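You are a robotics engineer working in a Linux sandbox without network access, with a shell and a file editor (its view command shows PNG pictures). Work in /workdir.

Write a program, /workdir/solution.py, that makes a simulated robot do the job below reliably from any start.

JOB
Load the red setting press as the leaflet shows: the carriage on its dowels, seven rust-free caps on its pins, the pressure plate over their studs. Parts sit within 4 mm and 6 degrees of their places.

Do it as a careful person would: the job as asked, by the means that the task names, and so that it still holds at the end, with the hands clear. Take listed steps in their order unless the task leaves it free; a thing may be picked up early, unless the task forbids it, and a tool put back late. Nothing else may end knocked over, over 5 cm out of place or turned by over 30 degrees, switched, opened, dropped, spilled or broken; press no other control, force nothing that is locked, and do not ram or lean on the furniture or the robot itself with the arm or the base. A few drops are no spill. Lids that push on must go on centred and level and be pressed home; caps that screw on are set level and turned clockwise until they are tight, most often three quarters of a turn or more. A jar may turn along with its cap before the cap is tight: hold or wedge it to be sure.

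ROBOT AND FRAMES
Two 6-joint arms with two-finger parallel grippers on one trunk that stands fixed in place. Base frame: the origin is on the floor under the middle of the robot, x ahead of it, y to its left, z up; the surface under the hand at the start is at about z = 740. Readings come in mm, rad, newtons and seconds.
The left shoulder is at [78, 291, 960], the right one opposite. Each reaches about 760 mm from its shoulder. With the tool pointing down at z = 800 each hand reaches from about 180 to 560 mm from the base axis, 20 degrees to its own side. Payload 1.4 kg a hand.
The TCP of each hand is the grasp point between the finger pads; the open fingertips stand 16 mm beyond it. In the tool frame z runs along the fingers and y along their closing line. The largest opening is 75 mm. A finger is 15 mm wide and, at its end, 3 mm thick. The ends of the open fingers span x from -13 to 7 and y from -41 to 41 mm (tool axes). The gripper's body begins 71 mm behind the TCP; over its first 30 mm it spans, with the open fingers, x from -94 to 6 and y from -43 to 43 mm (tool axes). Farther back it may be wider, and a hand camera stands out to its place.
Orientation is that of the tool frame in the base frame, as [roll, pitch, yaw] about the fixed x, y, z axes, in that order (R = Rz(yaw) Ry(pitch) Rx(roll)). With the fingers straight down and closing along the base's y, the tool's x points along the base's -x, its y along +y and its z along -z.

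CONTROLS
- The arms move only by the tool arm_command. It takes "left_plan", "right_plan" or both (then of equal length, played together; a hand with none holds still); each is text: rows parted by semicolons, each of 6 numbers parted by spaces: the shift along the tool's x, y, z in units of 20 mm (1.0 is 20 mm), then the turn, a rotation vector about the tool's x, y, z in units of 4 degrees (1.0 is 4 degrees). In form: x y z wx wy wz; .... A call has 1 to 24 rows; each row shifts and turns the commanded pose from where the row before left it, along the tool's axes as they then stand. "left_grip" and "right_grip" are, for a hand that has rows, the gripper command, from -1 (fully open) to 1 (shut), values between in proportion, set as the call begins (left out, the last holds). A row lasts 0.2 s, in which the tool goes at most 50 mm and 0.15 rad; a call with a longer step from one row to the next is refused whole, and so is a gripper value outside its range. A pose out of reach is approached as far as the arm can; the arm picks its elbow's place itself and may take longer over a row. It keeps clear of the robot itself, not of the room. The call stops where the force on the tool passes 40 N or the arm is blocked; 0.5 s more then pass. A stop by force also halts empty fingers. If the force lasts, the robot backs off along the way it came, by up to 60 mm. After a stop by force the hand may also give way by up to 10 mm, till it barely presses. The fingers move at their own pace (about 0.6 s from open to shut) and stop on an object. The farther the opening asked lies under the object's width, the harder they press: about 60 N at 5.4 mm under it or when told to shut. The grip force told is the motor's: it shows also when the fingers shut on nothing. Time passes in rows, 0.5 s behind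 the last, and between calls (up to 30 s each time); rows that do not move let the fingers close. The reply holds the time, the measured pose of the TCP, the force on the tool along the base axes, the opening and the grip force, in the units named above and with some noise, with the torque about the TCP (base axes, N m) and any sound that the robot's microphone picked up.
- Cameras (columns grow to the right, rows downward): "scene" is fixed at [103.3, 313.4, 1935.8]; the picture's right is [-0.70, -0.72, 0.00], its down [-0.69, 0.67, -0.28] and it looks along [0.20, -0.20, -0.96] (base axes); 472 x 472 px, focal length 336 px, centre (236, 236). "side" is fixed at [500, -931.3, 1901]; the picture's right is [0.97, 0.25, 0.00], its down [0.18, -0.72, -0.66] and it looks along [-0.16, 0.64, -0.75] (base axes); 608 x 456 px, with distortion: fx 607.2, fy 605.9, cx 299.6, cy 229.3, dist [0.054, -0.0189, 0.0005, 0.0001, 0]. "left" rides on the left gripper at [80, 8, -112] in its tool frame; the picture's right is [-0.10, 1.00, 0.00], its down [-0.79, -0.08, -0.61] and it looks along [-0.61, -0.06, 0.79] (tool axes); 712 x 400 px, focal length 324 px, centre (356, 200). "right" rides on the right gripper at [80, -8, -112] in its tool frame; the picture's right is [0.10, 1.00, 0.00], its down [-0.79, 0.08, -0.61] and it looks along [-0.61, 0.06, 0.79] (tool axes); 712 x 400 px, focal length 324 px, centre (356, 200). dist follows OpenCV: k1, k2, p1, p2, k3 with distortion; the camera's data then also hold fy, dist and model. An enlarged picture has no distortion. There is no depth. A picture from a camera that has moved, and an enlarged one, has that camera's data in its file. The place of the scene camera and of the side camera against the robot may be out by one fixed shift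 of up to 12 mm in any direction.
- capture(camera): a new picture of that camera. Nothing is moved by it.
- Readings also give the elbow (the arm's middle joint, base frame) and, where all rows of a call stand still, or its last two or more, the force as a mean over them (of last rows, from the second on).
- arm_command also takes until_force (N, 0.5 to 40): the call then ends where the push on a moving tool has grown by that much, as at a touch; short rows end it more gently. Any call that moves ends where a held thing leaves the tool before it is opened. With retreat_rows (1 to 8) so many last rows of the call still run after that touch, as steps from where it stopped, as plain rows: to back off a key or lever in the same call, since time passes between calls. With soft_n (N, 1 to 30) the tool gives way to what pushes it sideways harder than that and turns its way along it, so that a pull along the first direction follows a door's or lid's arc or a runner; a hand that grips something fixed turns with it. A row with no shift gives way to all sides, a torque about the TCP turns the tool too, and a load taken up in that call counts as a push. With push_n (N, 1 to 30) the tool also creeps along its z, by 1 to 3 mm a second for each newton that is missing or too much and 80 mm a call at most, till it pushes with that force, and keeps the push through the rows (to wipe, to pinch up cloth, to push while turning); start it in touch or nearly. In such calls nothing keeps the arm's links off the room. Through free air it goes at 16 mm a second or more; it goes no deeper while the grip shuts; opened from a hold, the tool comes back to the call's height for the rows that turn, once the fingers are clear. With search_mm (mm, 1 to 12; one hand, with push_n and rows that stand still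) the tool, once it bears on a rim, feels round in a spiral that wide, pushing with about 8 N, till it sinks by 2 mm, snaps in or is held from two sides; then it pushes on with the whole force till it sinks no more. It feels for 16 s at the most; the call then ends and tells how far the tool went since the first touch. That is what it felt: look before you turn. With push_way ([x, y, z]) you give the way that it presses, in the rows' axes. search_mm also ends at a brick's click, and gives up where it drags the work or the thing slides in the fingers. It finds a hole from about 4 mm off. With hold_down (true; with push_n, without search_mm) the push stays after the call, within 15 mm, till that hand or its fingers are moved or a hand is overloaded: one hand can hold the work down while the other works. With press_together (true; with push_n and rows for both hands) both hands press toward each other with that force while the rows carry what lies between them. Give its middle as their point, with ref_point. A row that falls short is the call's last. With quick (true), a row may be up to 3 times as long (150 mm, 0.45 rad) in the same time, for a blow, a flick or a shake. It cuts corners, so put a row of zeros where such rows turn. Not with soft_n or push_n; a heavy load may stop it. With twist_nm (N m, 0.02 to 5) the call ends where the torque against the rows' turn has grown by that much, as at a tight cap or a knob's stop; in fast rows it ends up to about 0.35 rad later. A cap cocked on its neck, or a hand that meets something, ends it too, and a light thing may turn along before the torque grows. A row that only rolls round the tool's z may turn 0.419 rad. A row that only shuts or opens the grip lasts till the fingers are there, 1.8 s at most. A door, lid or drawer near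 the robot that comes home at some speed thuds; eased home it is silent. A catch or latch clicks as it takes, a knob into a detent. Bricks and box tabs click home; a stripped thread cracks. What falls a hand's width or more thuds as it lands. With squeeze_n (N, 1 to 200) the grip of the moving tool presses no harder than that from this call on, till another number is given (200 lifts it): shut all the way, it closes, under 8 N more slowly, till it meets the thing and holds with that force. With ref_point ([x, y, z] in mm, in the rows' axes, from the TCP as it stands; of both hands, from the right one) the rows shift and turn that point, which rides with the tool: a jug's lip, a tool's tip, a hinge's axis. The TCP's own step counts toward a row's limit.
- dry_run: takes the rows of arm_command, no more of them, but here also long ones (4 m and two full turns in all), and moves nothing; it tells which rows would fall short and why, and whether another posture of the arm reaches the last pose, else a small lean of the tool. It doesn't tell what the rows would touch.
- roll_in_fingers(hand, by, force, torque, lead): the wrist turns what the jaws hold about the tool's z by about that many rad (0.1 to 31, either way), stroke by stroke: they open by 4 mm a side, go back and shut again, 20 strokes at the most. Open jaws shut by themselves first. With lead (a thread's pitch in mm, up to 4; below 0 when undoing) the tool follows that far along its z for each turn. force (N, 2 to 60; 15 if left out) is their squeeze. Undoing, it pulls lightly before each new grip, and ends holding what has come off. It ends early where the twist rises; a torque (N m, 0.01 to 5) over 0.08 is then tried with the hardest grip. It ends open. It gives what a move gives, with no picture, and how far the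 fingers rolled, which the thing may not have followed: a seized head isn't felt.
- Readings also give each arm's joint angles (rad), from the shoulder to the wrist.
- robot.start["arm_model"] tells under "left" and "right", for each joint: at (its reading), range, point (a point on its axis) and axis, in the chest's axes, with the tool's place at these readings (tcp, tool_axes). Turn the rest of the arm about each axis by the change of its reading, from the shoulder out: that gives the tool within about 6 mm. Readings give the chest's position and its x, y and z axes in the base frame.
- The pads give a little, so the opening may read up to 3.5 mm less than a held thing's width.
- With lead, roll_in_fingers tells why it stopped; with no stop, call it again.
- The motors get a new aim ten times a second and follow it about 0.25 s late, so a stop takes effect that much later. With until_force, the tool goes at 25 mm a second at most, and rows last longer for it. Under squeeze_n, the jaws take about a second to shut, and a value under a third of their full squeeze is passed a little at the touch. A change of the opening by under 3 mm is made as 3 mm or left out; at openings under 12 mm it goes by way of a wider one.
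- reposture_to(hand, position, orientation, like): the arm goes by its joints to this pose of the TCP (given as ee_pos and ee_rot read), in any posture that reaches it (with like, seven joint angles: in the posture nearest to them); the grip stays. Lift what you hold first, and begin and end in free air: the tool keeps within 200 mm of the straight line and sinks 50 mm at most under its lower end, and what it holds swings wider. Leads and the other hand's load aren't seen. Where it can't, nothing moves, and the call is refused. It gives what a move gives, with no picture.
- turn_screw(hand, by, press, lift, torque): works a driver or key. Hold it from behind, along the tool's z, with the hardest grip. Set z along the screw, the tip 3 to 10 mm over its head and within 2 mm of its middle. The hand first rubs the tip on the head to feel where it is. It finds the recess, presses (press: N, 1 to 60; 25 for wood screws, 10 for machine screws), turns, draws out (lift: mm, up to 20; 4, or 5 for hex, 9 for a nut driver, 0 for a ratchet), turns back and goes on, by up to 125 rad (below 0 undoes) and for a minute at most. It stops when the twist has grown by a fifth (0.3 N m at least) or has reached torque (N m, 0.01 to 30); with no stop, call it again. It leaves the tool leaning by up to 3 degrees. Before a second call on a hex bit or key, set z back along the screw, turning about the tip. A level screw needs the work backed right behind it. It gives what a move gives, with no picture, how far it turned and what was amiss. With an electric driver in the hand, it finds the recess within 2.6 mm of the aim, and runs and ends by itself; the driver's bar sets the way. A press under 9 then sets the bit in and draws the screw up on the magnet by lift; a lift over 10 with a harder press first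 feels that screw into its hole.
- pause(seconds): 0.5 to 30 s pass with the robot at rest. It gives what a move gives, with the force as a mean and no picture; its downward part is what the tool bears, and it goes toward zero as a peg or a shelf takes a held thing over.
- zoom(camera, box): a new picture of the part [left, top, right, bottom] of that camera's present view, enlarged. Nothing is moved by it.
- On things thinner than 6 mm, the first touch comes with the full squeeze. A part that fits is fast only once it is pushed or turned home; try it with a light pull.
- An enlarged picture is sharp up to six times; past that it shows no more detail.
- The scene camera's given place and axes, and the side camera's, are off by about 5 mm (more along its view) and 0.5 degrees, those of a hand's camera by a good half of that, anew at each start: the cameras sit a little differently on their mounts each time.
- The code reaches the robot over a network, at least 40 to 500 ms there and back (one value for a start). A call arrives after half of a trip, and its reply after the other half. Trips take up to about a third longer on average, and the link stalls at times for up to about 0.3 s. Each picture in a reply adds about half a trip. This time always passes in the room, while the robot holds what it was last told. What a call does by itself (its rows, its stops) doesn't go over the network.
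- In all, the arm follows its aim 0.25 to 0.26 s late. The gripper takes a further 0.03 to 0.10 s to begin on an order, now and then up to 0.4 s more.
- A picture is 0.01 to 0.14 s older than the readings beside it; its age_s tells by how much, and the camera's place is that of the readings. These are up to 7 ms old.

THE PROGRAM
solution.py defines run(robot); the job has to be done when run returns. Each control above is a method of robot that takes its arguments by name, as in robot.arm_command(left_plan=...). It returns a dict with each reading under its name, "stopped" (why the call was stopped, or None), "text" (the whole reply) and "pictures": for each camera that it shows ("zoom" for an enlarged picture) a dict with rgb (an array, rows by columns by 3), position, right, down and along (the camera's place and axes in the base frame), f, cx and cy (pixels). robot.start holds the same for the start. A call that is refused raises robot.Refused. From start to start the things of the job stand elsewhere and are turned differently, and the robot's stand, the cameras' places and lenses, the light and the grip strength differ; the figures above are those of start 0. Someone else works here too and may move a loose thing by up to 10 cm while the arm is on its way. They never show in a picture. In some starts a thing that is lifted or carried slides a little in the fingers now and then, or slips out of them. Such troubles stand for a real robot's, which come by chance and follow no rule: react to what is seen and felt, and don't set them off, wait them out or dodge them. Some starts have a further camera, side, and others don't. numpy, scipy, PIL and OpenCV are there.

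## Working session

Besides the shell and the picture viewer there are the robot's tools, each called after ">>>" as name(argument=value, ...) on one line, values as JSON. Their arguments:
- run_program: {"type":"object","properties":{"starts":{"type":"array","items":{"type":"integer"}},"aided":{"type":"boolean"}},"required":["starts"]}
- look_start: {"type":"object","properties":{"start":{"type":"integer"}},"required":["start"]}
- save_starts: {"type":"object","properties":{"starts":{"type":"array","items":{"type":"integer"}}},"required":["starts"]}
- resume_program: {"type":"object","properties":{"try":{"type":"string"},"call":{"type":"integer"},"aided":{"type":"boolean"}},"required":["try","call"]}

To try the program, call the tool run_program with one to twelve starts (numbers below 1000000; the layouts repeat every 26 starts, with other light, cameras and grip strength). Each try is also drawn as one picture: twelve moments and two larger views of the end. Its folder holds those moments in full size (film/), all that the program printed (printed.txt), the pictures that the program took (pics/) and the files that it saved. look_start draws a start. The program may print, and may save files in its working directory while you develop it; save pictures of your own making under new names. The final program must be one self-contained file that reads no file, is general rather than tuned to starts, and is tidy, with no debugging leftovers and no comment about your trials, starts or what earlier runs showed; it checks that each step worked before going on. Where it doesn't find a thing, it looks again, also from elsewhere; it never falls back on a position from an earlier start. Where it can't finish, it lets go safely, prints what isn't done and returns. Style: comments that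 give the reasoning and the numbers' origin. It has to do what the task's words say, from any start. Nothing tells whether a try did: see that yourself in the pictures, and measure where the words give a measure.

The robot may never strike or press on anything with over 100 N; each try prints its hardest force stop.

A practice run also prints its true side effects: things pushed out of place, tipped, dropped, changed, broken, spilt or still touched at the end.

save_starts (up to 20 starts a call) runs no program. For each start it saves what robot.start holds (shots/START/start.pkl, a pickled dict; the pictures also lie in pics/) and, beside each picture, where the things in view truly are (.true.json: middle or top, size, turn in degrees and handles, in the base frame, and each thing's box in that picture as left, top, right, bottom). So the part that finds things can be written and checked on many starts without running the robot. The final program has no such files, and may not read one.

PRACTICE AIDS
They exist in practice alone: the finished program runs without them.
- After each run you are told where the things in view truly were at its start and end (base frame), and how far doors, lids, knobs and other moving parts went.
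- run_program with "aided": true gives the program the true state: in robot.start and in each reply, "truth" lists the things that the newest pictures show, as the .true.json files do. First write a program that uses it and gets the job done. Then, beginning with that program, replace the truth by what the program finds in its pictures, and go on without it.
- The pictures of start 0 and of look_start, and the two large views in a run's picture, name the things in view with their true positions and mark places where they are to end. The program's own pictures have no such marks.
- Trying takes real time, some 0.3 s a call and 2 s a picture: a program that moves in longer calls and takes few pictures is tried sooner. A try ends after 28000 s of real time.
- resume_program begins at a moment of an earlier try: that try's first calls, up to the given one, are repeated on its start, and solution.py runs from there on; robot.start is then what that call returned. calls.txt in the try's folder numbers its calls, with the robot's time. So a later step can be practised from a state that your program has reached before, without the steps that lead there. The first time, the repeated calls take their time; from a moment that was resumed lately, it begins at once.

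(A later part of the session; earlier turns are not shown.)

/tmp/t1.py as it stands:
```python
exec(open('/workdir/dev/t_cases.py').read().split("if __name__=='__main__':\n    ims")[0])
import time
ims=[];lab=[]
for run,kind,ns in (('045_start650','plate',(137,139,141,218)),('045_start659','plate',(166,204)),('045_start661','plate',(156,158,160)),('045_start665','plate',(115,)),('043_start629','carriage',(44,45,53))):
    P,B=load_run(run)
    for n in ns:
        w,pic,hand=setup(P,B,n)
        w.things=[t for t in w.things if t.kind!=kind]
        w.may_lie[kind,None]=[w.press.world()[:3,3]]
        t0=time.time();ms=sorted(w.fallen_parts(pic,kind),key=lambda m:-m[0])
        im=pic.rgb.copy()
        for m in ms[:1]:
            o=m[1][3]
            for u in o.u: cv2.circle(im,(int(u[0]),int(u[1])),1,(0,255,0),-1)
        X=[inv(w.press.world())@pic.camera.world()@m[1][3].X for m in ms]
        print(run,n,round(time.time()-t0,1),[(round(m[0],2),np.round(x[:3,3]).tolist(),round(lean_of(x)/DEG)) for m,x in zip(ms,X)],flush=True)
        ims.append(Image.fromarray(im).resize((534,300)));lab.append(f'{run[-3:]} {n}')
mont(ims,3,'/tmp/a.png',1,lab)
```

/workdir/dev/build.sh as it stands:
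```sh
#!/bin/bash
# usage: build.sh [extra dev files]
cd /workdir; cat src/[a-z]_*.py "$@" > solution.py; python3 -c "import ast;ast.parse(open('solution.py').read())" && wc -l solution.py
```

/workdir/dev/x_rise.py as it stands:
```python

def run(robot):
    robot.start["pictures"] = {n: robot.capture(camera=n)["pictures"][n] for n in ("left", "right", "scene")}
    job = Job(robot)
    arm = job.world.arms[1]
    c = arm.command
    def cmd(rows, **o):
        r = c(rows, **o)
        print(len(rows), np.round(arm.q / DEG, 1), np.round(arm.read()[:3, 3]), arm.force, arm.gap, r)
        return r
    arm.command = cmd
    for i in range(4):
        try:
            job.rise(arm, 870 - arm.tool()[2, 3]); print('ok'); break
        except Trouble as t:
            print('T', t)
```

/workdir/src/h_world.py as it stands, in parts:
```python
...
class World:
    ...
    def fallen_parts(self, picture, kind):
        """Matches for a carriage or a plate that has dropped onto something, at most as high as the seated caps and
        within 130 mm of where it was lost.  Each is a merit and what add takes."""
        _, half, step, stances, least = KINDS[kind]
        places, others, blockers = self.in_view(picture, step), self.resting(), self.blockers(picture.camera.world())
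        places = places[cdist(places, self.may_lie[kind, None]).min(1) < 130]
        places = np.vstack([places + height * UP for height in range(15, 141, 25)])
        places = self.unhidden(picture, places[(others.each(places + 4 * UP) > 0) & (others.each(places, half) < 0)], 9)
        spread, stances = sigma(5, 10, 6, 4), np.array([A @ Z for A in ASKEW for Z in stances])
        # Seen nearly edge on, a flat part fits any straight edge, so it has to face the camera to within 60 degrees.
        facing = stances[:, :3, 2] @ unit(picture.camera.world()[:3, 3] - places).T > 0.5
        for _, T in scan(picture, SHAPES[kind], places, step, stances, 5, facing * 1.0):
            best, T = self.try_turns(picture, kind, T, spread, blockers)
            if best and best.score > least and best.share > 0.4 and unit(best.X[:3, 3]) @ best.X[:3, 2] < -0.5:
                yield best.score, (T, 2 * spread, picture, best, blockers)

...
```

View /tmp/a.png

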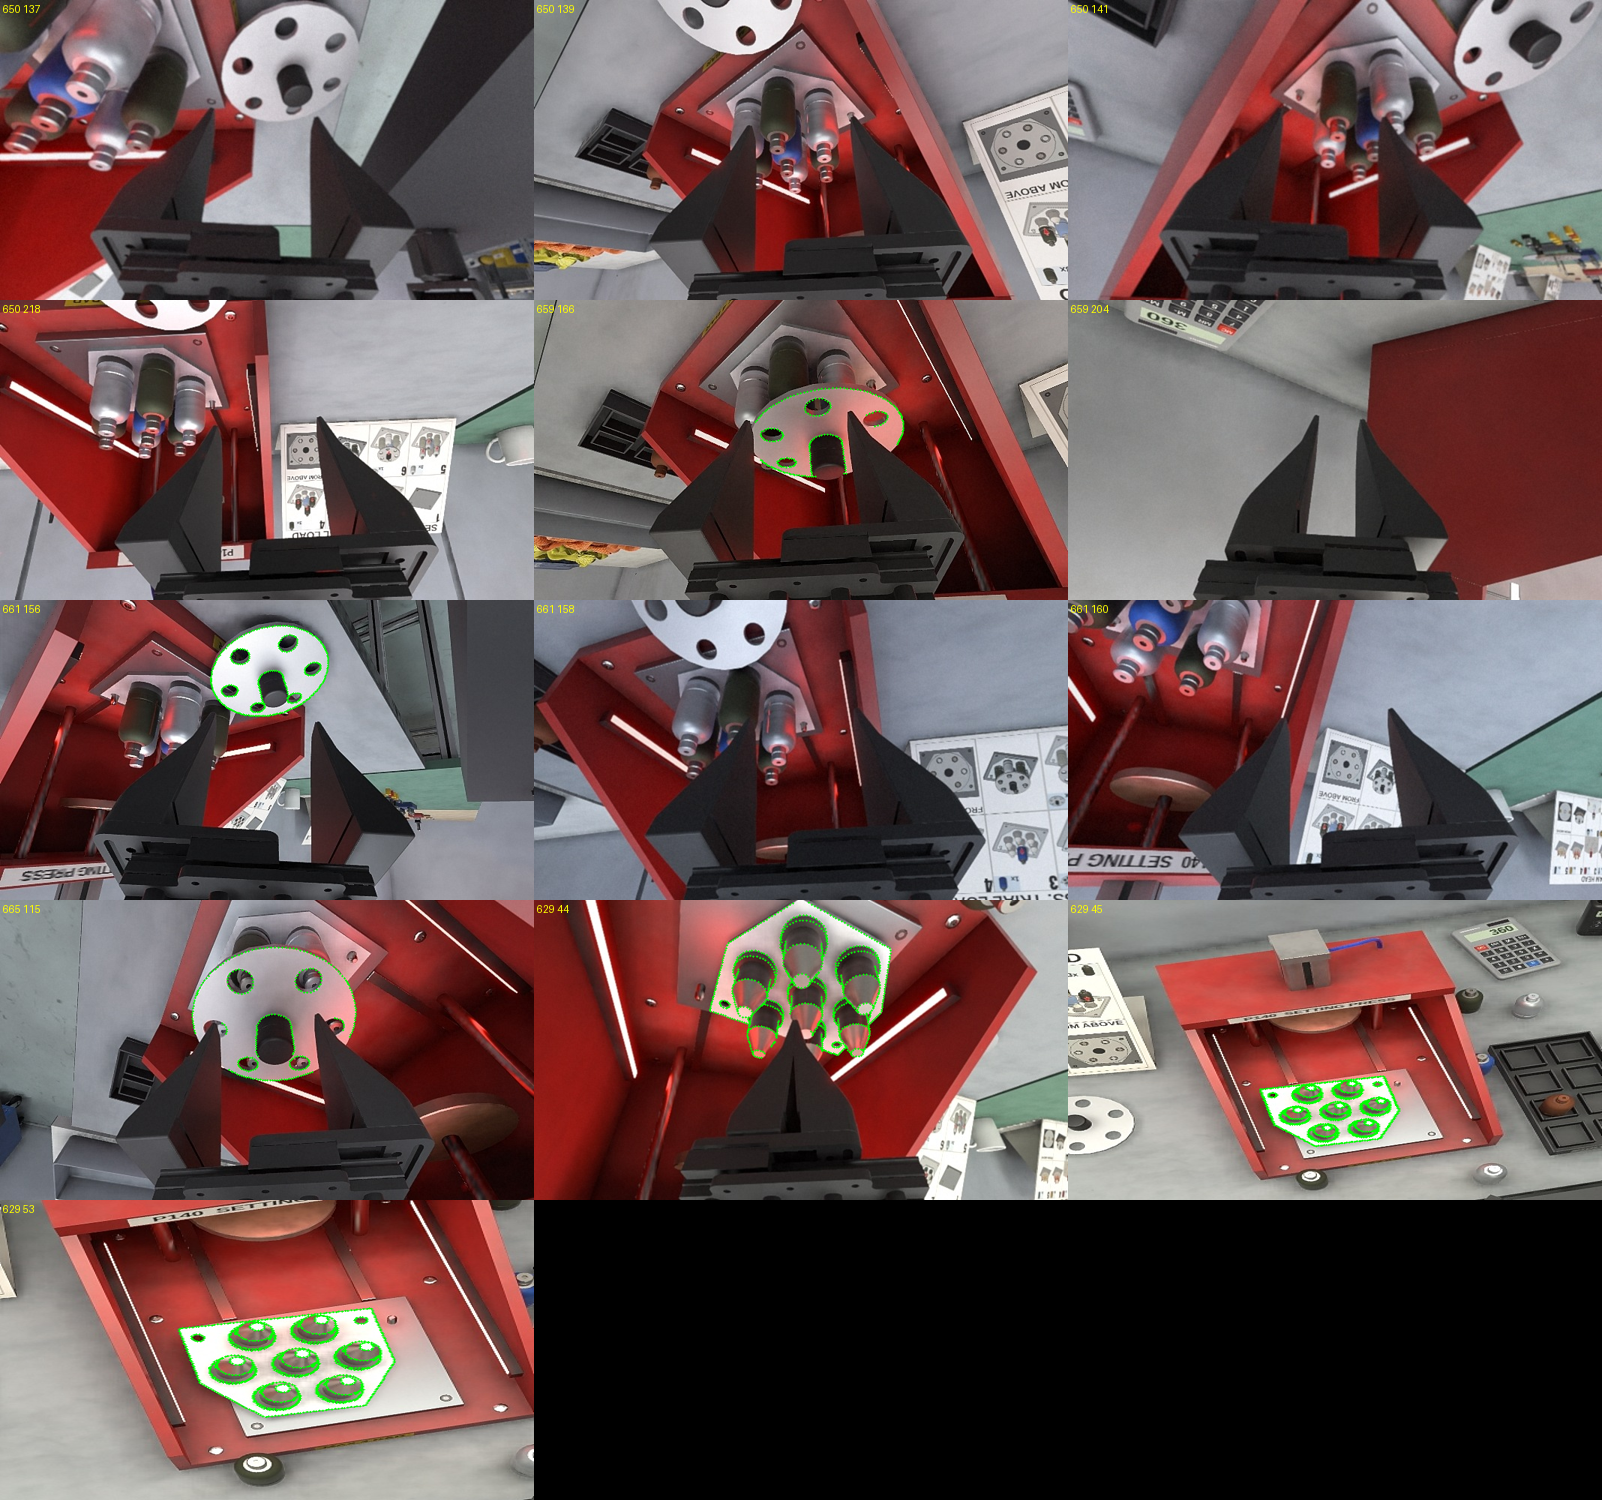

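```bash
cd /workdir; sed -i 's/within 130 mm of where it was lost/within 170 mm of where it was lost/; s/\.min(1) < 130\]/.min(1) < 170]/' src/h_world.py; grep -n "170" src/h_world.py; dev/build.sh; sed -i "s/for run,kind,ns in .*/for run,kind,ns in (('045_start650','plate',(137,139,141,218)),('045_start661','plate',(158,160))):/" /tmp/t1.py; timeout 200 python /tmp/t1.py; dev/build.sh dev/x_rise.py
```

```text
346:        within 170 mm of where it was lost.  Each is a merit and what add takes."""
349:        places = places[cdist(places, self.may_lie[kind, None]).min(1) < 170]
2067 solution.py
045_start650 137 4.2 [(0.87, [-150.0, 60.0, 14.0], 11), (0.87, [-150.0, 60.0, 14.0], 11)]
045_start650 139 7.9 []
045_start650 141 7.1 []
045_start650 218 5.3 []
045_start661 158 7.5 []
045_start661 160 5.4 []
2083 solution.py
```

>>> resume_program(try="045_start659", call=279)

```text
start 659: the program ran to its end; ended at 576 s after 4 calls; force stops 0; side effects: sp cap3 is still touched; picture: runs/046_start659/film.png
truly, at the start (base frame, mm): setting carriage middle [325.0, 250.0, 769.0], turned -20.0 degrees; blue datum cap middle [416.0, -196.0, 779.0], turned -113.0 degrees; olive trial cap middle [295.0, 118.0, 779.0], turned -133.0 degrees; bright trial cap middle [385.0, -421.0, 779.0], turned -132.0 degrees; olive trial cap middle [653.0, -282.0, 779.0], turned -14.0 degrees; bright trial cap middle [678.0, -361.0, 779.0], turned 96.0 degrees; olive trial cap middle [294.0, -160.0, 779.0], turned -179.0 degrees; bright trial cap middle [547.0, -195.0, 779.0], turned 118.0 degrees; pressure plate middle [536.0, 228.0, 758.0], turned -47.0 degrees; corroded trial cap middle [409.0, -263.0, 785.0], turned -90.0 degrees; trial tray middle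 [440.0, -295.0, 755.0], turned -90.0 degrees; laundry crate middle [450.0, -745.0, 775.0], turned -90.0 degrees
truly, at the end (base frame, mm): setting carriage middle [456.0, -20.0, 803.0], turned -90.0 degrees; blue datum cap middle [454.0, -21.0, 826.0], turned 166.0 degrees; olive trial cap middle [497.0, 4.0, 826.0], turned -176.0 degrees; bright trial cap middle [385.0, -421.0, 779.0], turned -132.0 degrees; olive trial cap middle [750.0, -271.0, 829.0], turned -128.0 degrees; bright trial cap middle [678.0, -361.0, 779.0], turned 96.0 degrees; olive trial cap middle [455.0, -70.0, 826.0], turned -150.0 degrees; bright trial cap middle [547.0, -195.0, 779.0], turned 118.0 degrees; pressure plate middle [536.0, 228.0, 758.0], turned -47.0 degrees; calculator middle [825.0, -334.0, 750.0], turned -78.0 degrees; two-way radio middle [840.0, -470.0, 832.0], turned -105.0 degrees; trial tray middle [440.0, -295.0, 755.0], turned -90.0 degrees; corroded trial cap middle [409.0, -263.0, 785.0], turned -90.0 degrees
7 [  5.2  73.4  31.6  17.7 -19.8  21.2] [ 762. -278.  868.] [-5.1 -0.6 -1.3] 35.1 None
ok
```

```bash
cd /workdir; sed -i 's/870 - arm.tool/925 - arm.tool/' dev/x_rise.py; sed -i 's/    for i in range(4):/    print(arm.read()[:3,3], arm.q\/DEG)\n    for i in range(4):/' dev/x_rise.py; dev/build.sh dev/x_rise.py
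```

```text
2084 solution.py
```

>>> resume_program(try="045_start659", call=279)

```text
start 659: the program ran to its end; ended at 579 s after 5 calls; force stops 1, the hardest at 40 N; side effects: sp cap3 is still touched; picture: runs/047_start659/film.png
truly, at the start (base frame, mm): setting carriage middle [325.0, 250.0, 769.0], turned -20.0 degrees; blue datum cap middle [416.0, -196.0, 779.0], turned -113.0 degrees; olive trial cap middle [295.0, 118.0, 779.0], turned -133.0 degrees; bright trial cap middle [385.0, -421.0, 779.0], turned -132.0 degrees; olive trial cap middle [653.0, -282.0, 779.0], turned -14.0 degrees; bright trial cap middle [678.0, -361.0, 779.0], turned 96.0 degrees; olive trial cap middle [294.0, -160.0, 779.0], turned -179.0 degrees; bright trial cap middle [547.0, -195.0, 779.0], turned 118.0 degrees; pressure plate middle [536.0, 228.0, 758.0], turned -47.0 degrees; corroded trial cap middle [409.0, -263.0, 785.0], turned -90.0 degrees; trial tray middle [440.0, -295.0, 755.0], turned -90.0 degrees; laundry crate middle [450.0, -745.0, 775.0], turned -90.0 degrees
truly, at the end (base frame, mm): setting carriage middle [456.0, -20.0, 803.0], turned -90.0 degrees; blue datum cap middle [454.0, -21.0, 826.0], turned 166.0 degrees; olive trial cap middle [497.0, 4.0, 826.0], turned -176.0 degrees; bright trial cap middle [385.0, -421.0, 779.0], turned -132.0 degrees; olive trial cap middle [753.0, -272.0, 948.0], turned -133.0 degrees; bright trial cap middle [678.0, -361.0, 779.0], turned 96.0 degrees; olive trial cap middle [455.0, -70.0, 826.0], turned -150.0 degrees; bright trial cap middle [547.0, -195.0, 779.0], turned 118.0 degrees; pressure plate middle [536.0, 228.0, 758.0], turned -47.0 degrees; calculator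 middle [825.0, -334.0, 750.0], turned -78.0 degrees; two-way radio middle [840.0, -470.0, 832.0], turned -105.0 degrees; trial tray middle [440.0, -295.0, 755.0], turned -90.0 degrees; corroded trial cap middle [409.0, -263.0, 785.0], turned -90.0 degrees
[ 764.9 -277.6  800.3] [  5.17739598  78.47612413  37.44271699   5.83770024 -19.82742239
  21.20214539]
11 [  5.1  72.1  26.9  29.9 -19.7  21.3] [ 742. -280.  882.] [ 1.   1.  -3.8] 35.1 stopped in row 11 (right hand): the force on the tool passed its limit at 40 N (the readings are from after the stop); the commanded pose is now the measured one
5 [  5.4  56.4  52.   12.2 -20.1  21.2] [ 734. -278.  930.] [ 5.6 -0.4 -0.9] 35.1 None
ok
```

```bash
cd /workdir; cat dev/x_flat2.py; dev/build.sh dev/x_debug.py dev/x_flat2.py
```

```text
# ---- test: the carriage (or the plate) is let go on its way over the press and has to be recovered
KIND='carriage';DROPS=[3];DONE=set()
_begin=Scout.begin
def _b(s):
    global KIND
    KIND=('plate','cap')[int(abs(s.world.robot.start['left_ee_pos'][0])*10)%2];log('MODE',KIND);print(KIND);_begin(s)
Scout.begin=_b
_lower=Job.lower
def _lw(s,arm,seat,goal):
    t=arm.load;w=s.world
    n=sum(x.seated and x.kind=='cap' for x in w.things)
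    if t.kind==KIND and seat.depth and DROPS[0] and (KIND!='cap' or n in (1,3,5) and n not in DONE):
        rng=np.random.default_rng(int(time.time()*1000)%100000);R=w.press.world()[:3,:3]
        for _ in range(60):
            d=R@np.r_[rng.uniform(-130,10),rng.uniform(-80,80),rng.uniform(0,30)]*rng.choice([.4,1,1])
            T=shifted(arm.tool(),d);T=shifted(T,UP*max(0,TABLE+LOOSE_TOP+12-t.points()[:,2].min()-d[2]))
            if slack(arm,T)>.05 and clearance(arm,w.room(arm),[T],s.balls(arm))[0]>10: break
        else: return _lower(s,arm,seat,goal)
        DONE.add(n);DROPS[0]-=1;back=arm.tool();arm.go(T,3)
        arm.follow([nudge(T,offset(T,back)*min(1,15/np.linalg.norm(d)))],pace=15.,**{arm.hand+'_grip':-0.3});arm.wait();arm.open(0);arm.picture()
        log('FORCED DROP',inv(w.press.world())[:3,:3]@d,[(apply(inv(w.press.world()),x['centre']).round(),x['tilt']) for x in DBG['truth'] or [] if KIND in x['name'] and (KIND!='cap' or x['tilt']>3 or 790<x['centre'][2]<822 or x['centre'][2]>830)])
        s.check_load(arm)
    return _lower(s,arm,seat,goal)
Job.lower=_lw
_fill2=Job.fill
def _f2(s,seat,kind,colour=None):
    _fill2(s,seat,kind,colour)
    if kind==KIND and (KIND!='cap' or not DROPS[0]): raise Trouble(f'test over, drops left {DROPS[0]}')
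Job.fill=_f2
_vp=Scout.viewpoints;_find=Scout.find
def _fd(s,*a): DBG['c0']=DBG['calls'];return _find(s,*a)
def _v(s,*a,**k):
    if DBG['calls']>DBG.get('c0',1e9)+70 and sys._getframe(1).f_code.co_name=='find': raise RuntimeError('enough')
    return _vp(s,*a,**k)
Scout.viewpoints=_v;Scout.find=_fd
2184 solution.py
```

>>> run_program(starts=[650,661,665], aided=true)

```text
start 650: the program ran to its end; ended at 1219 s after 570 calls; force stops 0; side effects: sp plate is still touched; picture: runs/048_start650/film.png
truly, at the start (base frame, mm): setting carriage middle [296.0, 318.0, 769.0], turned -109.0 degrees; blue datum cap middle [350.0, -358.0, 779.0], turned -175.0 degrees; olive trial cap middle [370.0, -148.0, 779.0], turned 72.0 degrees; bright trial cap middle [221.0, -303.0, 779.0], turned 175.0 degrees; olive trial cap middle [271.0, -67.0, 779.0], turned 29.0 degrees; bright trial cap middle [578.0, -237.0, 779.0], turned 65.0 degrees; olive trial cap middle [262.0, -403.0, 779.0], turned -65.0 degrees; bright trial cap middle [247.0, -148.0, 779.0], turned -43.0 degrees; pressure plate middle [501.0, 421.0, 758.0], turned 63.0 degrees; corroded trial cap middle [358.0, -213.0, 785.0], turned -90.0 degrees; trial tray middle [390.0, -245.0, 755.0], turned -90.0 degrees
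truly, at the end (base frame, mm): setting carriage middle [405.0, 29.0, 803.0], turned -90.0 degrees; blue datum cap middle [404.0, 28.0, 826.0], turned -45.0 degrees; olive trial cap middle [361.0, 53.0, 826.0], turned 8.0 degrees; bright trial cap middle [363.0, 5.0, 826.0], turned -57.0 degrees; olive trial cap middle [447.0, 54.0, 826.0], turned 78.0 degrees; bright trial cap middle [448.0, 4.0, 826.0], turned 90.0 degrees; olive trial cap middle [404.0, -21.0, 826.0], turned 103.0 degrees; bright trial cap middle [405.0, 79.0, 826.0], turned 15.0 degrees; pressure plate middle [189.0, 65.0, 755.0], turned 104.0 degrees; corroded trial cap middle [358.0, -213.0, 785.0], turned -90.0 degrees; trial tray middle [390.0, -245.0, 755.0], turned -90.0 degrees
plate
^^^^^^
  File "solution.py", line 1708, in find
    views = self.viewpoints(arm, places[left & (apart < 90)])
  File "solution.py", line 2182, in _v
    if DBG['calls']>DBG.get('c0',1e9)+70 and sys._getframe(1).f_code.co_name=='find': raise RuntimeError('enough')
                                                                                      ^^^^^^^^^^^^^^^^^^^^^^^^^^^^
RuntimeError: enough

MB 434 real 799 cpu 344

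start 661: the program ran to its end; ended at 1213 s after 609 calls; force stops 0; side effects: none; picture: runs/048_start661/film.png
truly, at the start (base frame, mm): setting carriage middle [382.0, 331.0, 769.0], turned -96.0 degrees; blue datum cap middle [468.0, -210.0, 779.0], turned -134.0 degrees; olive trial cap middle [656.0, -301.0, 779.0], turned 141.0 degrees; bright trial cap middle [375.0, -436.0, 779.0], turned 113.0 degrees; olive trial cap middle [266.0, -205.0, 779.0], turned 14.0 degrees; bright trial cap middle [259.0, -53.0, 779.0], turned 99.0 degrees; olive trial cap middle [260.0, -140.0, 779.0], turned -154.0 degrees; bright trial cap middle [604.0, -202.0, 779.0], turned -96.0 degrees; pressure plate middle [568.0, 326.0, 758.0], turned 91.0 degrees; corroded trial cap middle [403.0, -267.0, 785.0], turned -90.0 degrees; trial tray middle [434.0, -298.0, 755.0], turned -90.0 degrees; laundry crate middle [450.0, -745.0, 775.0], turned -90.0 degrees
truly, at the end (base frame, mm): setting carriage middle [456.0, -20.0, 803.0], turned -90.0 degrees; blue datum cap middle [454.0, -21.0, 826.0], turned 160.0 degrees; olive trial cap middle [413.0, 4.0, 826.0], turned 158.0 degrees; bright trial cap middle [498.0, -45.0, 826.0], turned 103.0 degrees; olive trial cap middle [454.0, -70.0, 826.0], turned 44.0 degrees; bright trial cap middle [456.0, 29.0, 826.0], turned 148.0 degrees; olive trial cap middle [498.0, 5.0, 826.0], turned -115.0 degrees; bright trial cap middle [414.0, -46.0, 826.0], turned -176.0 degrees; pressure plate middle [455.0, -21.0, 867.0], turned -90.0 degrees
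plate
Stopped: test over, drops left 0. Not in place: the pressure plate.
MB 418 real 736 cpu 330

start 665: the program ran to its end; ended at 1381 s after 695 calls; force stops 0; side effects: none; picture: runs/048_start665/film.png
truly, at the start (base frame, mm): setting carriage middle [346.0, 330.0, 769.0], turned -56.0 degrees; blue datum cap middle [297.0, -133.0, 779.0], turned 19.0 degrees; olive trial cap middle [270.0, -300.0, 779.0], turned -152.0 degrees; bright trial cap middle [688.0, -249.0, 779.0], turned 173.0 degrees; olive trial cap middle [296.0, 59.0, 779.0], turned 105.0 degrees; bright trial cap middle [277.0, -43.0, 779.0], turned -169.0 degrees; olive trial cap middle [652.0, -322.0, 779.0], turned -167.0 degrees; bright trial cap middle [529.0, -357.0, 779.0], turned 153.0 degrees; pressure plate middle [554.0, 332.0, 758.0], turned 159.0 degrees; corroded trial cap middle [408.0, -213.0, 785.0], turned -90.0 degrees; trial tray middle [440.0, -245.0, 755.0], turned -90.0 degrees; laundry crate middle [450.0, -695.0, 775.0], turned -90.0 degrees
truly, at the end (base frame, mm): setting carriage middle [456.0, 30.0, 803.0], turned -90.0 degrees; blue datum cap middle [455.0, 30.0, 826.0], turned 58.0 degrees; olive trial cap middle [413.0, 53.0, 826.0], turned -144.0 degrees; bright trial cap middle [411.0, 5.0, 826.0], turned 171.0 degrees; olive trial cap middle [498.0, 56.0, 826.0], turned -175.0 degrees; bright trial cap middle [498.0, 4.0, 826.0], turned -101.0 degrees; olive trial cap middle [454.0, -20.0, 826.0], turned -147.0 degrees; bright trial cap middle [455.0, 80.0, 826.0], turned -155.0 degrees; pressure plate middle [306.0, -61.0, 760.0], turned -12.0 degrees
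plate
Stopped: the fingers did not close on the plate as they should. Not in place: the pressure plate.
MB 463 real 930 cpu 459
```

```bash
cd /workdir; for s in 650 665; do echo == $s; awk '/FORCED/{f=1} f' runs/048_start$s/log.txt | grep -v "LEAD\|  pic\|go left" | cut -c1-190 | head -64; done
```

```text
== 650
[373] FORCED DROP [-35.   -1.7  17.8] [(array([-37.,   4., 143.]), 0)]
[373] TROUBLE the plate has slipped out
[374]     left rows 5 {'left_grip': 1.0} F [0.3 0.6 0.4] gap 0.0 
[376]     left rows 5 {'left_grip': -0.6000000000000001} F [-0.3  0.  -0.3] gap 60.1 
[399]   found plate24 0.96 [-33.2  -4.4 132.1] yaw -0.4 lean 0.4
[399] plan plate24 [-33.2  -4.4 132.1] yaw -0.4 lean 0.4 cost 0.4 left  tilt 30 head -22 direct
[404] inspected plate24 True [-33.6  -4.3 125.7] yaw -0.4 lean 0.2 TRUE pressu [372.0, 26.0, 883.0] y30.0 t0
[404] plan plate24 [-33.6  -4.3 125.7] yaw -0.4 lean 0.2 cost 0.4 left  tilt 25 head -22 direct
[404] take plate24
[405]     left rows 5 {'left_grip': -0.17333333333333334} F [-1.2  0.8 -0.2] gap 44.2 
[410]     left rows 5 {'left_grip': 1.0} F [-1.1  1.2  0. ] gap 29.1 
[413] set_down plate24
[417]     left rows 3 {'left_grip': -0.3} F [ 1.4 -0.4  1.5] gap 48.9 
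[419]     left rows 5 {'left_grip': 1.0} F [-1.1 -0.6 -0.2] gap 0.0 
[420] FORCED DROP [-95.5 -67.7   7. ] [(array([-193.,  -46.,   18.]), 0)]
[420] TROUBLE the plate has slipped out
[421]     left rows 5 {'left_grip': 1.0} F [0.4 0.3 0.7] gap 0.0 
[423]     left rows 5 {'left_grip': -0.6000000000000001} F [ 0.3  0.4 -0.4] gap 59.8 
[447]   found plate25 0.95 [-192.7  -51.8    0.1] yaw 31.4 lean 0.0
[447] plan plate25 [-192.7  -51.8    0.1] yaw 31.4 lean 0.0 cost 5.3 left  tilt -20 head 40 direct
[452] inspected plate25 True [-192.7  -51.8    0.2] yaw 31.3 lean 0.0 TRUE pressu [214.0, -21.0, 758.0] y-59.0 t0
[452] plan plate25 [-192.7  -51.8    0.2] yaw 31.3 lean 0.0 cost 5.3 left  tilt -20 head 40 direct
[452] take plate25
[453]     left rows 5 {'left_grip': -0.17333333333333334} F [-0.1  0.2 -0.8] gap 43.7 
[462]     left rows 5 {'left_grip': 1.0} F [ 0.1  0.2 -0.6] gap 28.3 
[466] TROUBLE the plate does not show in the fingers
[467]     left rows 5 {'left_grip': 1.0} F [ 0.8 -0.2 -2.7] gap 28.1 
[473]     left rows 5 {'left_grip': -0.17333333333333334} F [ 0.3 -0.1 -0.4] gap 44.2 
[475] plan plate25 [-26.5 250.9  -1.1] yaw 81.3 lean 0.7 cost 0.4 left  tilt 20 head -70 direct
[478] inspected plate25 True [-22.1 252.7   0.3] yaw 81.6 lean 0.2 TRUE pressu [384.0, 281.0, 758.0] y-9.0 t0
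[478] plan plate25 [-22.1 252.7   0.3] yaw 81.6 lean 0.2 cost 0.4 left  tilt 20 head -80 direct
[478] take plate25
[479]     left rows 5 {'left_grip': -0.17333333333333334} F [0.6 0.3 0.1] gap 44.2 
[487]     left rows 5 {'left_grip': 1.0} F [-0.6 -0.6  3.1] gap 29.1 
[489] set_down plate25
[495]     left rows 4 {'left_grip': -0.3} F [-1.   0.2  0. ] gap 48.9 
[497]     left rows 5 {'left_grip': 1.0} F [ 0.2  0.7 -0.1] gap 0.0 
[498] FORCED DROP [-73.7 -42.8   9.9] [(array([-219.,   39.,   15.]), 80)]
[498] TROUBLE the plate has slipped out
[499]     left rows 5 {'left_grip': 1.0} F [ 0.5 -0.3  0.7] gap 0.0 
[501]     left rows 5 {'left_grip': -0.6000000000000001} F [-0.4 -0.1  0. ] gap 60.3 
[570] Traceback (most recent call last):
  File "solution.py", line 2144, in run
    try: _run(Spy(robot))
         ~~~~^^^^^^^^^^^^
  File "solution.py", line 2058, in run
    job.load_press(todo)
    ~~~~~~~~~~~~~~^^^^^^
  File "solution.py", line 2045, in load_press
    self.fill(Seat(carriage, flat(*studs.mean(0)[:2], COLLAR + CAP_SHOULDER, yaw), CAP_TOP - CAP_SHOULDER, 40.0),
    ~~~~~~~~~^^^^^^^^^^^^^^^^^^^^^^^^^^^^^^^^^^^^^^^^^^^^^^^^^^^^^^^^^^^^^^^^^^^^^^^^^^^^^^^^^^^^^^^^^^^^^^^^^^^^
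              "plate")
              ^^^^^^^^
  File "solution.py", line 2176, in _f2
    _fill2(s,seat,kind,colour)
    ~~~~~~^^^^^^^^^^^^^^^^^^^^
  File "solution.py", line 2017, in fill
    things = [seat.thing] if seat.thing else self.find(kind, colour)
                                             ~~~~~~~~~^^^^^^^^^^^^^^
  File "solution.py", line 2180, in _fd
    def _fd(s,*a): DBG['c0']=DBG['calls'];return _find(s,*a)
                                                 ~~~~~^^^^^^
  File "solution.py", line 1708, in find
    views = self.viewpoints(arm, places[left & (apart < 90)])
== 665
[411] FORCED DROP [-46.2 -24.8   5.4] [(array([-45., -24., 127.]), 0)]
[411] TROUBLE the plate has slipped out
[412]     left rows 5 {'left_grip': 1.0} F [-0.9 -0.2  0.4] gap 0.0 
[414]     left rows 5 {'left_grip': -0.6000000000000001} F [ 0.5 -0.3  0.2] gap 59.8 
[436]   found plate28 0.97 [-47.5 -23.3 116.7] yaw -2.0 lean 0.1
[436] plan plate28 [-47.5 -23.3 116.7] yaw -2.0 lean 0.1 cost 0.5 left  tilt 25 head -52 direct
[440] inspected plate28 True [-45.6 -24.9 109.9] yaw -2.0 lean 0.5 TRUE pressu [410.0, 5.0, 867.0] y88.0 t0
[440] plan plate28 [-45.6 -24.9 109.9] yaw -2.0 lean 0.5 cost 0.5 left  tilt 26 head -42 direct
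[440] take plate28
[441]     left rows 5 {'left_grip': -0.17333333333333334} F [-0.5  0.9  0.4] gap 43.8 
[447]     left rows 5 {'left_grip': 1.0} F [ 0.5 -1.1  2.9] gap 29.0 
[449] set_down plate28
[453]     left rows 4 {'left_grip': -0.3} F [-0.9  0.9  0.4] gap 49.0 
[455]     left rows 5 {'left_grip': 1.0} F [ 0.   0.  -0.6] gap 0.0 
[456] FORCED DROP [-72.2  38.3  11.7] [(array([-110.,   26.,   65.]), 53)]
[456] TROUBLE the plate has slipped out
[457]     left rows 5 {'left_grip': 1.0} F [-0.3  0.5 -0.9] gap 0.0 
[459]     left rows 5 {'left_grip': -0.6000000000000001} F [-0.4  0.1  0.3] gap 60.2 
[480]   found plate29 0.90 [-96.7  24.7  59.9] yaw 61.2 lean 53.0
[480] plan plate29 [-96.7  24.7  59.9] yaw 61.2 lean 53.0 cost 3.0 right  tilt -12 head 165 direct
[484] inspected plate29 True [-95.8  23.7  55.3] yaw 60.9 lean 52.6 TRUE pressu [345.0, 54.0, 805.0] y81.0 t53
[484] plan plate29 [-95.8  23.7  55.3] yaw 60.9 lean 52.6 cost 3.1 right  tilt -16 head 165 direct
[484] take plate29
[485]     right rows 5 {'right_grip': -0.17333333333333334} F [ 0.5  0.9 -0.7] gap 43.7 
[494]     right rows 5 {'right_grip': 1.0} F [0.2 0.6 1.2] gap 29.1 
[497] set_down plate29
[502]     right rows 3 {'right_grip': -0.3} F [-0.1 -0.8 -0.8] gap 49.1 
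[504]     right rows 5 {'right_grip': 1.0} F [-0.4 -1.1 -0.2] gap 0.0 
[505] FORCED DROP [-29.1 -50.7  27. ] [(array([-149.,  -89.,   20.]), 170)]
[505] TROUBLE the plate has slipped out
[506]     right rows 5 {'right_grip': 1.0} F [-0.6 -1.2 -0.9] gap 0.0 
[509]     right rows 5 {'right_grip': -0.6000000000000001} F [ 0.1 -0.2  0.6] gap 60.5 
[547]   found plate30 0.77 [-149.8  -93.4   34.6] yaw 17.8 lean 9.5
[547] plan plate30 [-149.8  -93.4   34.6] yaw 17.8 lean 9.5 cost 0.3 left  tilt 29 head -112 direct
[551] inspected plate30 True [-151.6  -90.1   31.3] yaw 17.7 lean 9.7 TRUE pressu [306.0, -61.0, 760.0] y-12.0 t170
[551] plan plate30 [-151.6  -90.1   31.3] yaw 17.7 lean 9.7 cost 0.3 left  tilt 29 head -112 direct
[551] take plate30
[552]     left rows 5 {'left_grip': -0.17333333333333334} F [-0.4  0.6 -0.1] gap 44.2 
[562]     left rows 5 {'left_grip': 1.0} F [ 0.4 -0.6  0.1] gap 0.0 
[563]     left rows 5 {'left_grip': -0.17333333333333334} F [0.5 0.6 0.8] gap 44.5 
[563] TROUBLE the fingers did not close on the plate as they should
[563] plan plate30 [-151.7  -90.2   31.3] yaw 17.7 lean 9.7 cost 0.3 left  tilt 28 head -82 direct
[566] inspected plate30 True [-151.7  -90.    31.4] yaw 17.7 lean 9.7 TRUE pressu [306.0, -61.0, 760.0] y-12.0 t170
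[566] plan plate30 [-151.7  -90.    31.4] yaw 17.7 lean 9.7 cost 0.3 left  tilt 28 head -82 direct
[566] take plate30
[567]     left rows 5 {'left_grip': -0.17333333333333334} F [-0.2 -0.2 -0.1] gap 44.5 
[573]     left rows 5 {'left_grip': 1.0} F [-1.1  0.   0.2] gap 0.0 
[574]     left rows 5 {'left_grip': -0.17333333333333334} F [ 0.3 -0.2  0.1] gap 44.3 
[574] TROUBLE the fingers did not close on the plate as they should
[574] plan plate30 [-151.6  -90.    31.5] yaw 17.7 lean 9.7 cost 0.4 right  tilt 16 head 108 direct
[581] inspected plate30 True [-151.6  -90.1   31.6] yaw 17.7 lean 9.6 TRUE pressu [306.0, -61.0, 760.0] y-12.0 t170
[581] plan plate30 [-151.6  -90.1   31.6] yaw 17.7 lean 9.6 cost 0.4 right  tilt 16 head 108 direct
[581] take plate30
[582]     right rows 5 {'right_grip': -0.17333333333333334} F [-1.7 -0.7  0. ] gap 44.5 
[589]     right rows 5 {'right_grip': 1.0} F [ 0.4 -0.3  0. ] gap 0.0 
[590]     right rows 5 {'right_grip': -0.17333333333333334} F [ 1.6 -0.6  0. ] gap 44.2 
[590] TROUBLE the fingers did not close on the plate as they should
[590] plan plate30 [-151.5  -90.2   31.6] yaw 17.7 lean 9.5 cost 0.4 right  tilt 19 head 78 direct
[594] inspected plate30 True [-151.5  -90.3   31.6] yaw 17.7 lean 9.5 TRUE pressu [306.0, -61.0, 760.0] y-12.0 t170
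[594] plan plate30 [-151.5  -90.3   31.6] yaw 17.7 lean 9.5 cost 0.4 right  tilt 19 head 78 direct
[594] take plate30
[595]     right rows 5 {'right_grip': -0.17333333333333334} F [ 1.1 -0.1 -0.1] gap 44.2 
[601]     right rows 5 {'right_grip': 1.0} F [-0.7  0.   0.9] gap 0.0 
[602]     right rows 5 {'right_grip': -0.17333333333333334} F [-0.7 -0.5 -0.2] gap 43.5 
```

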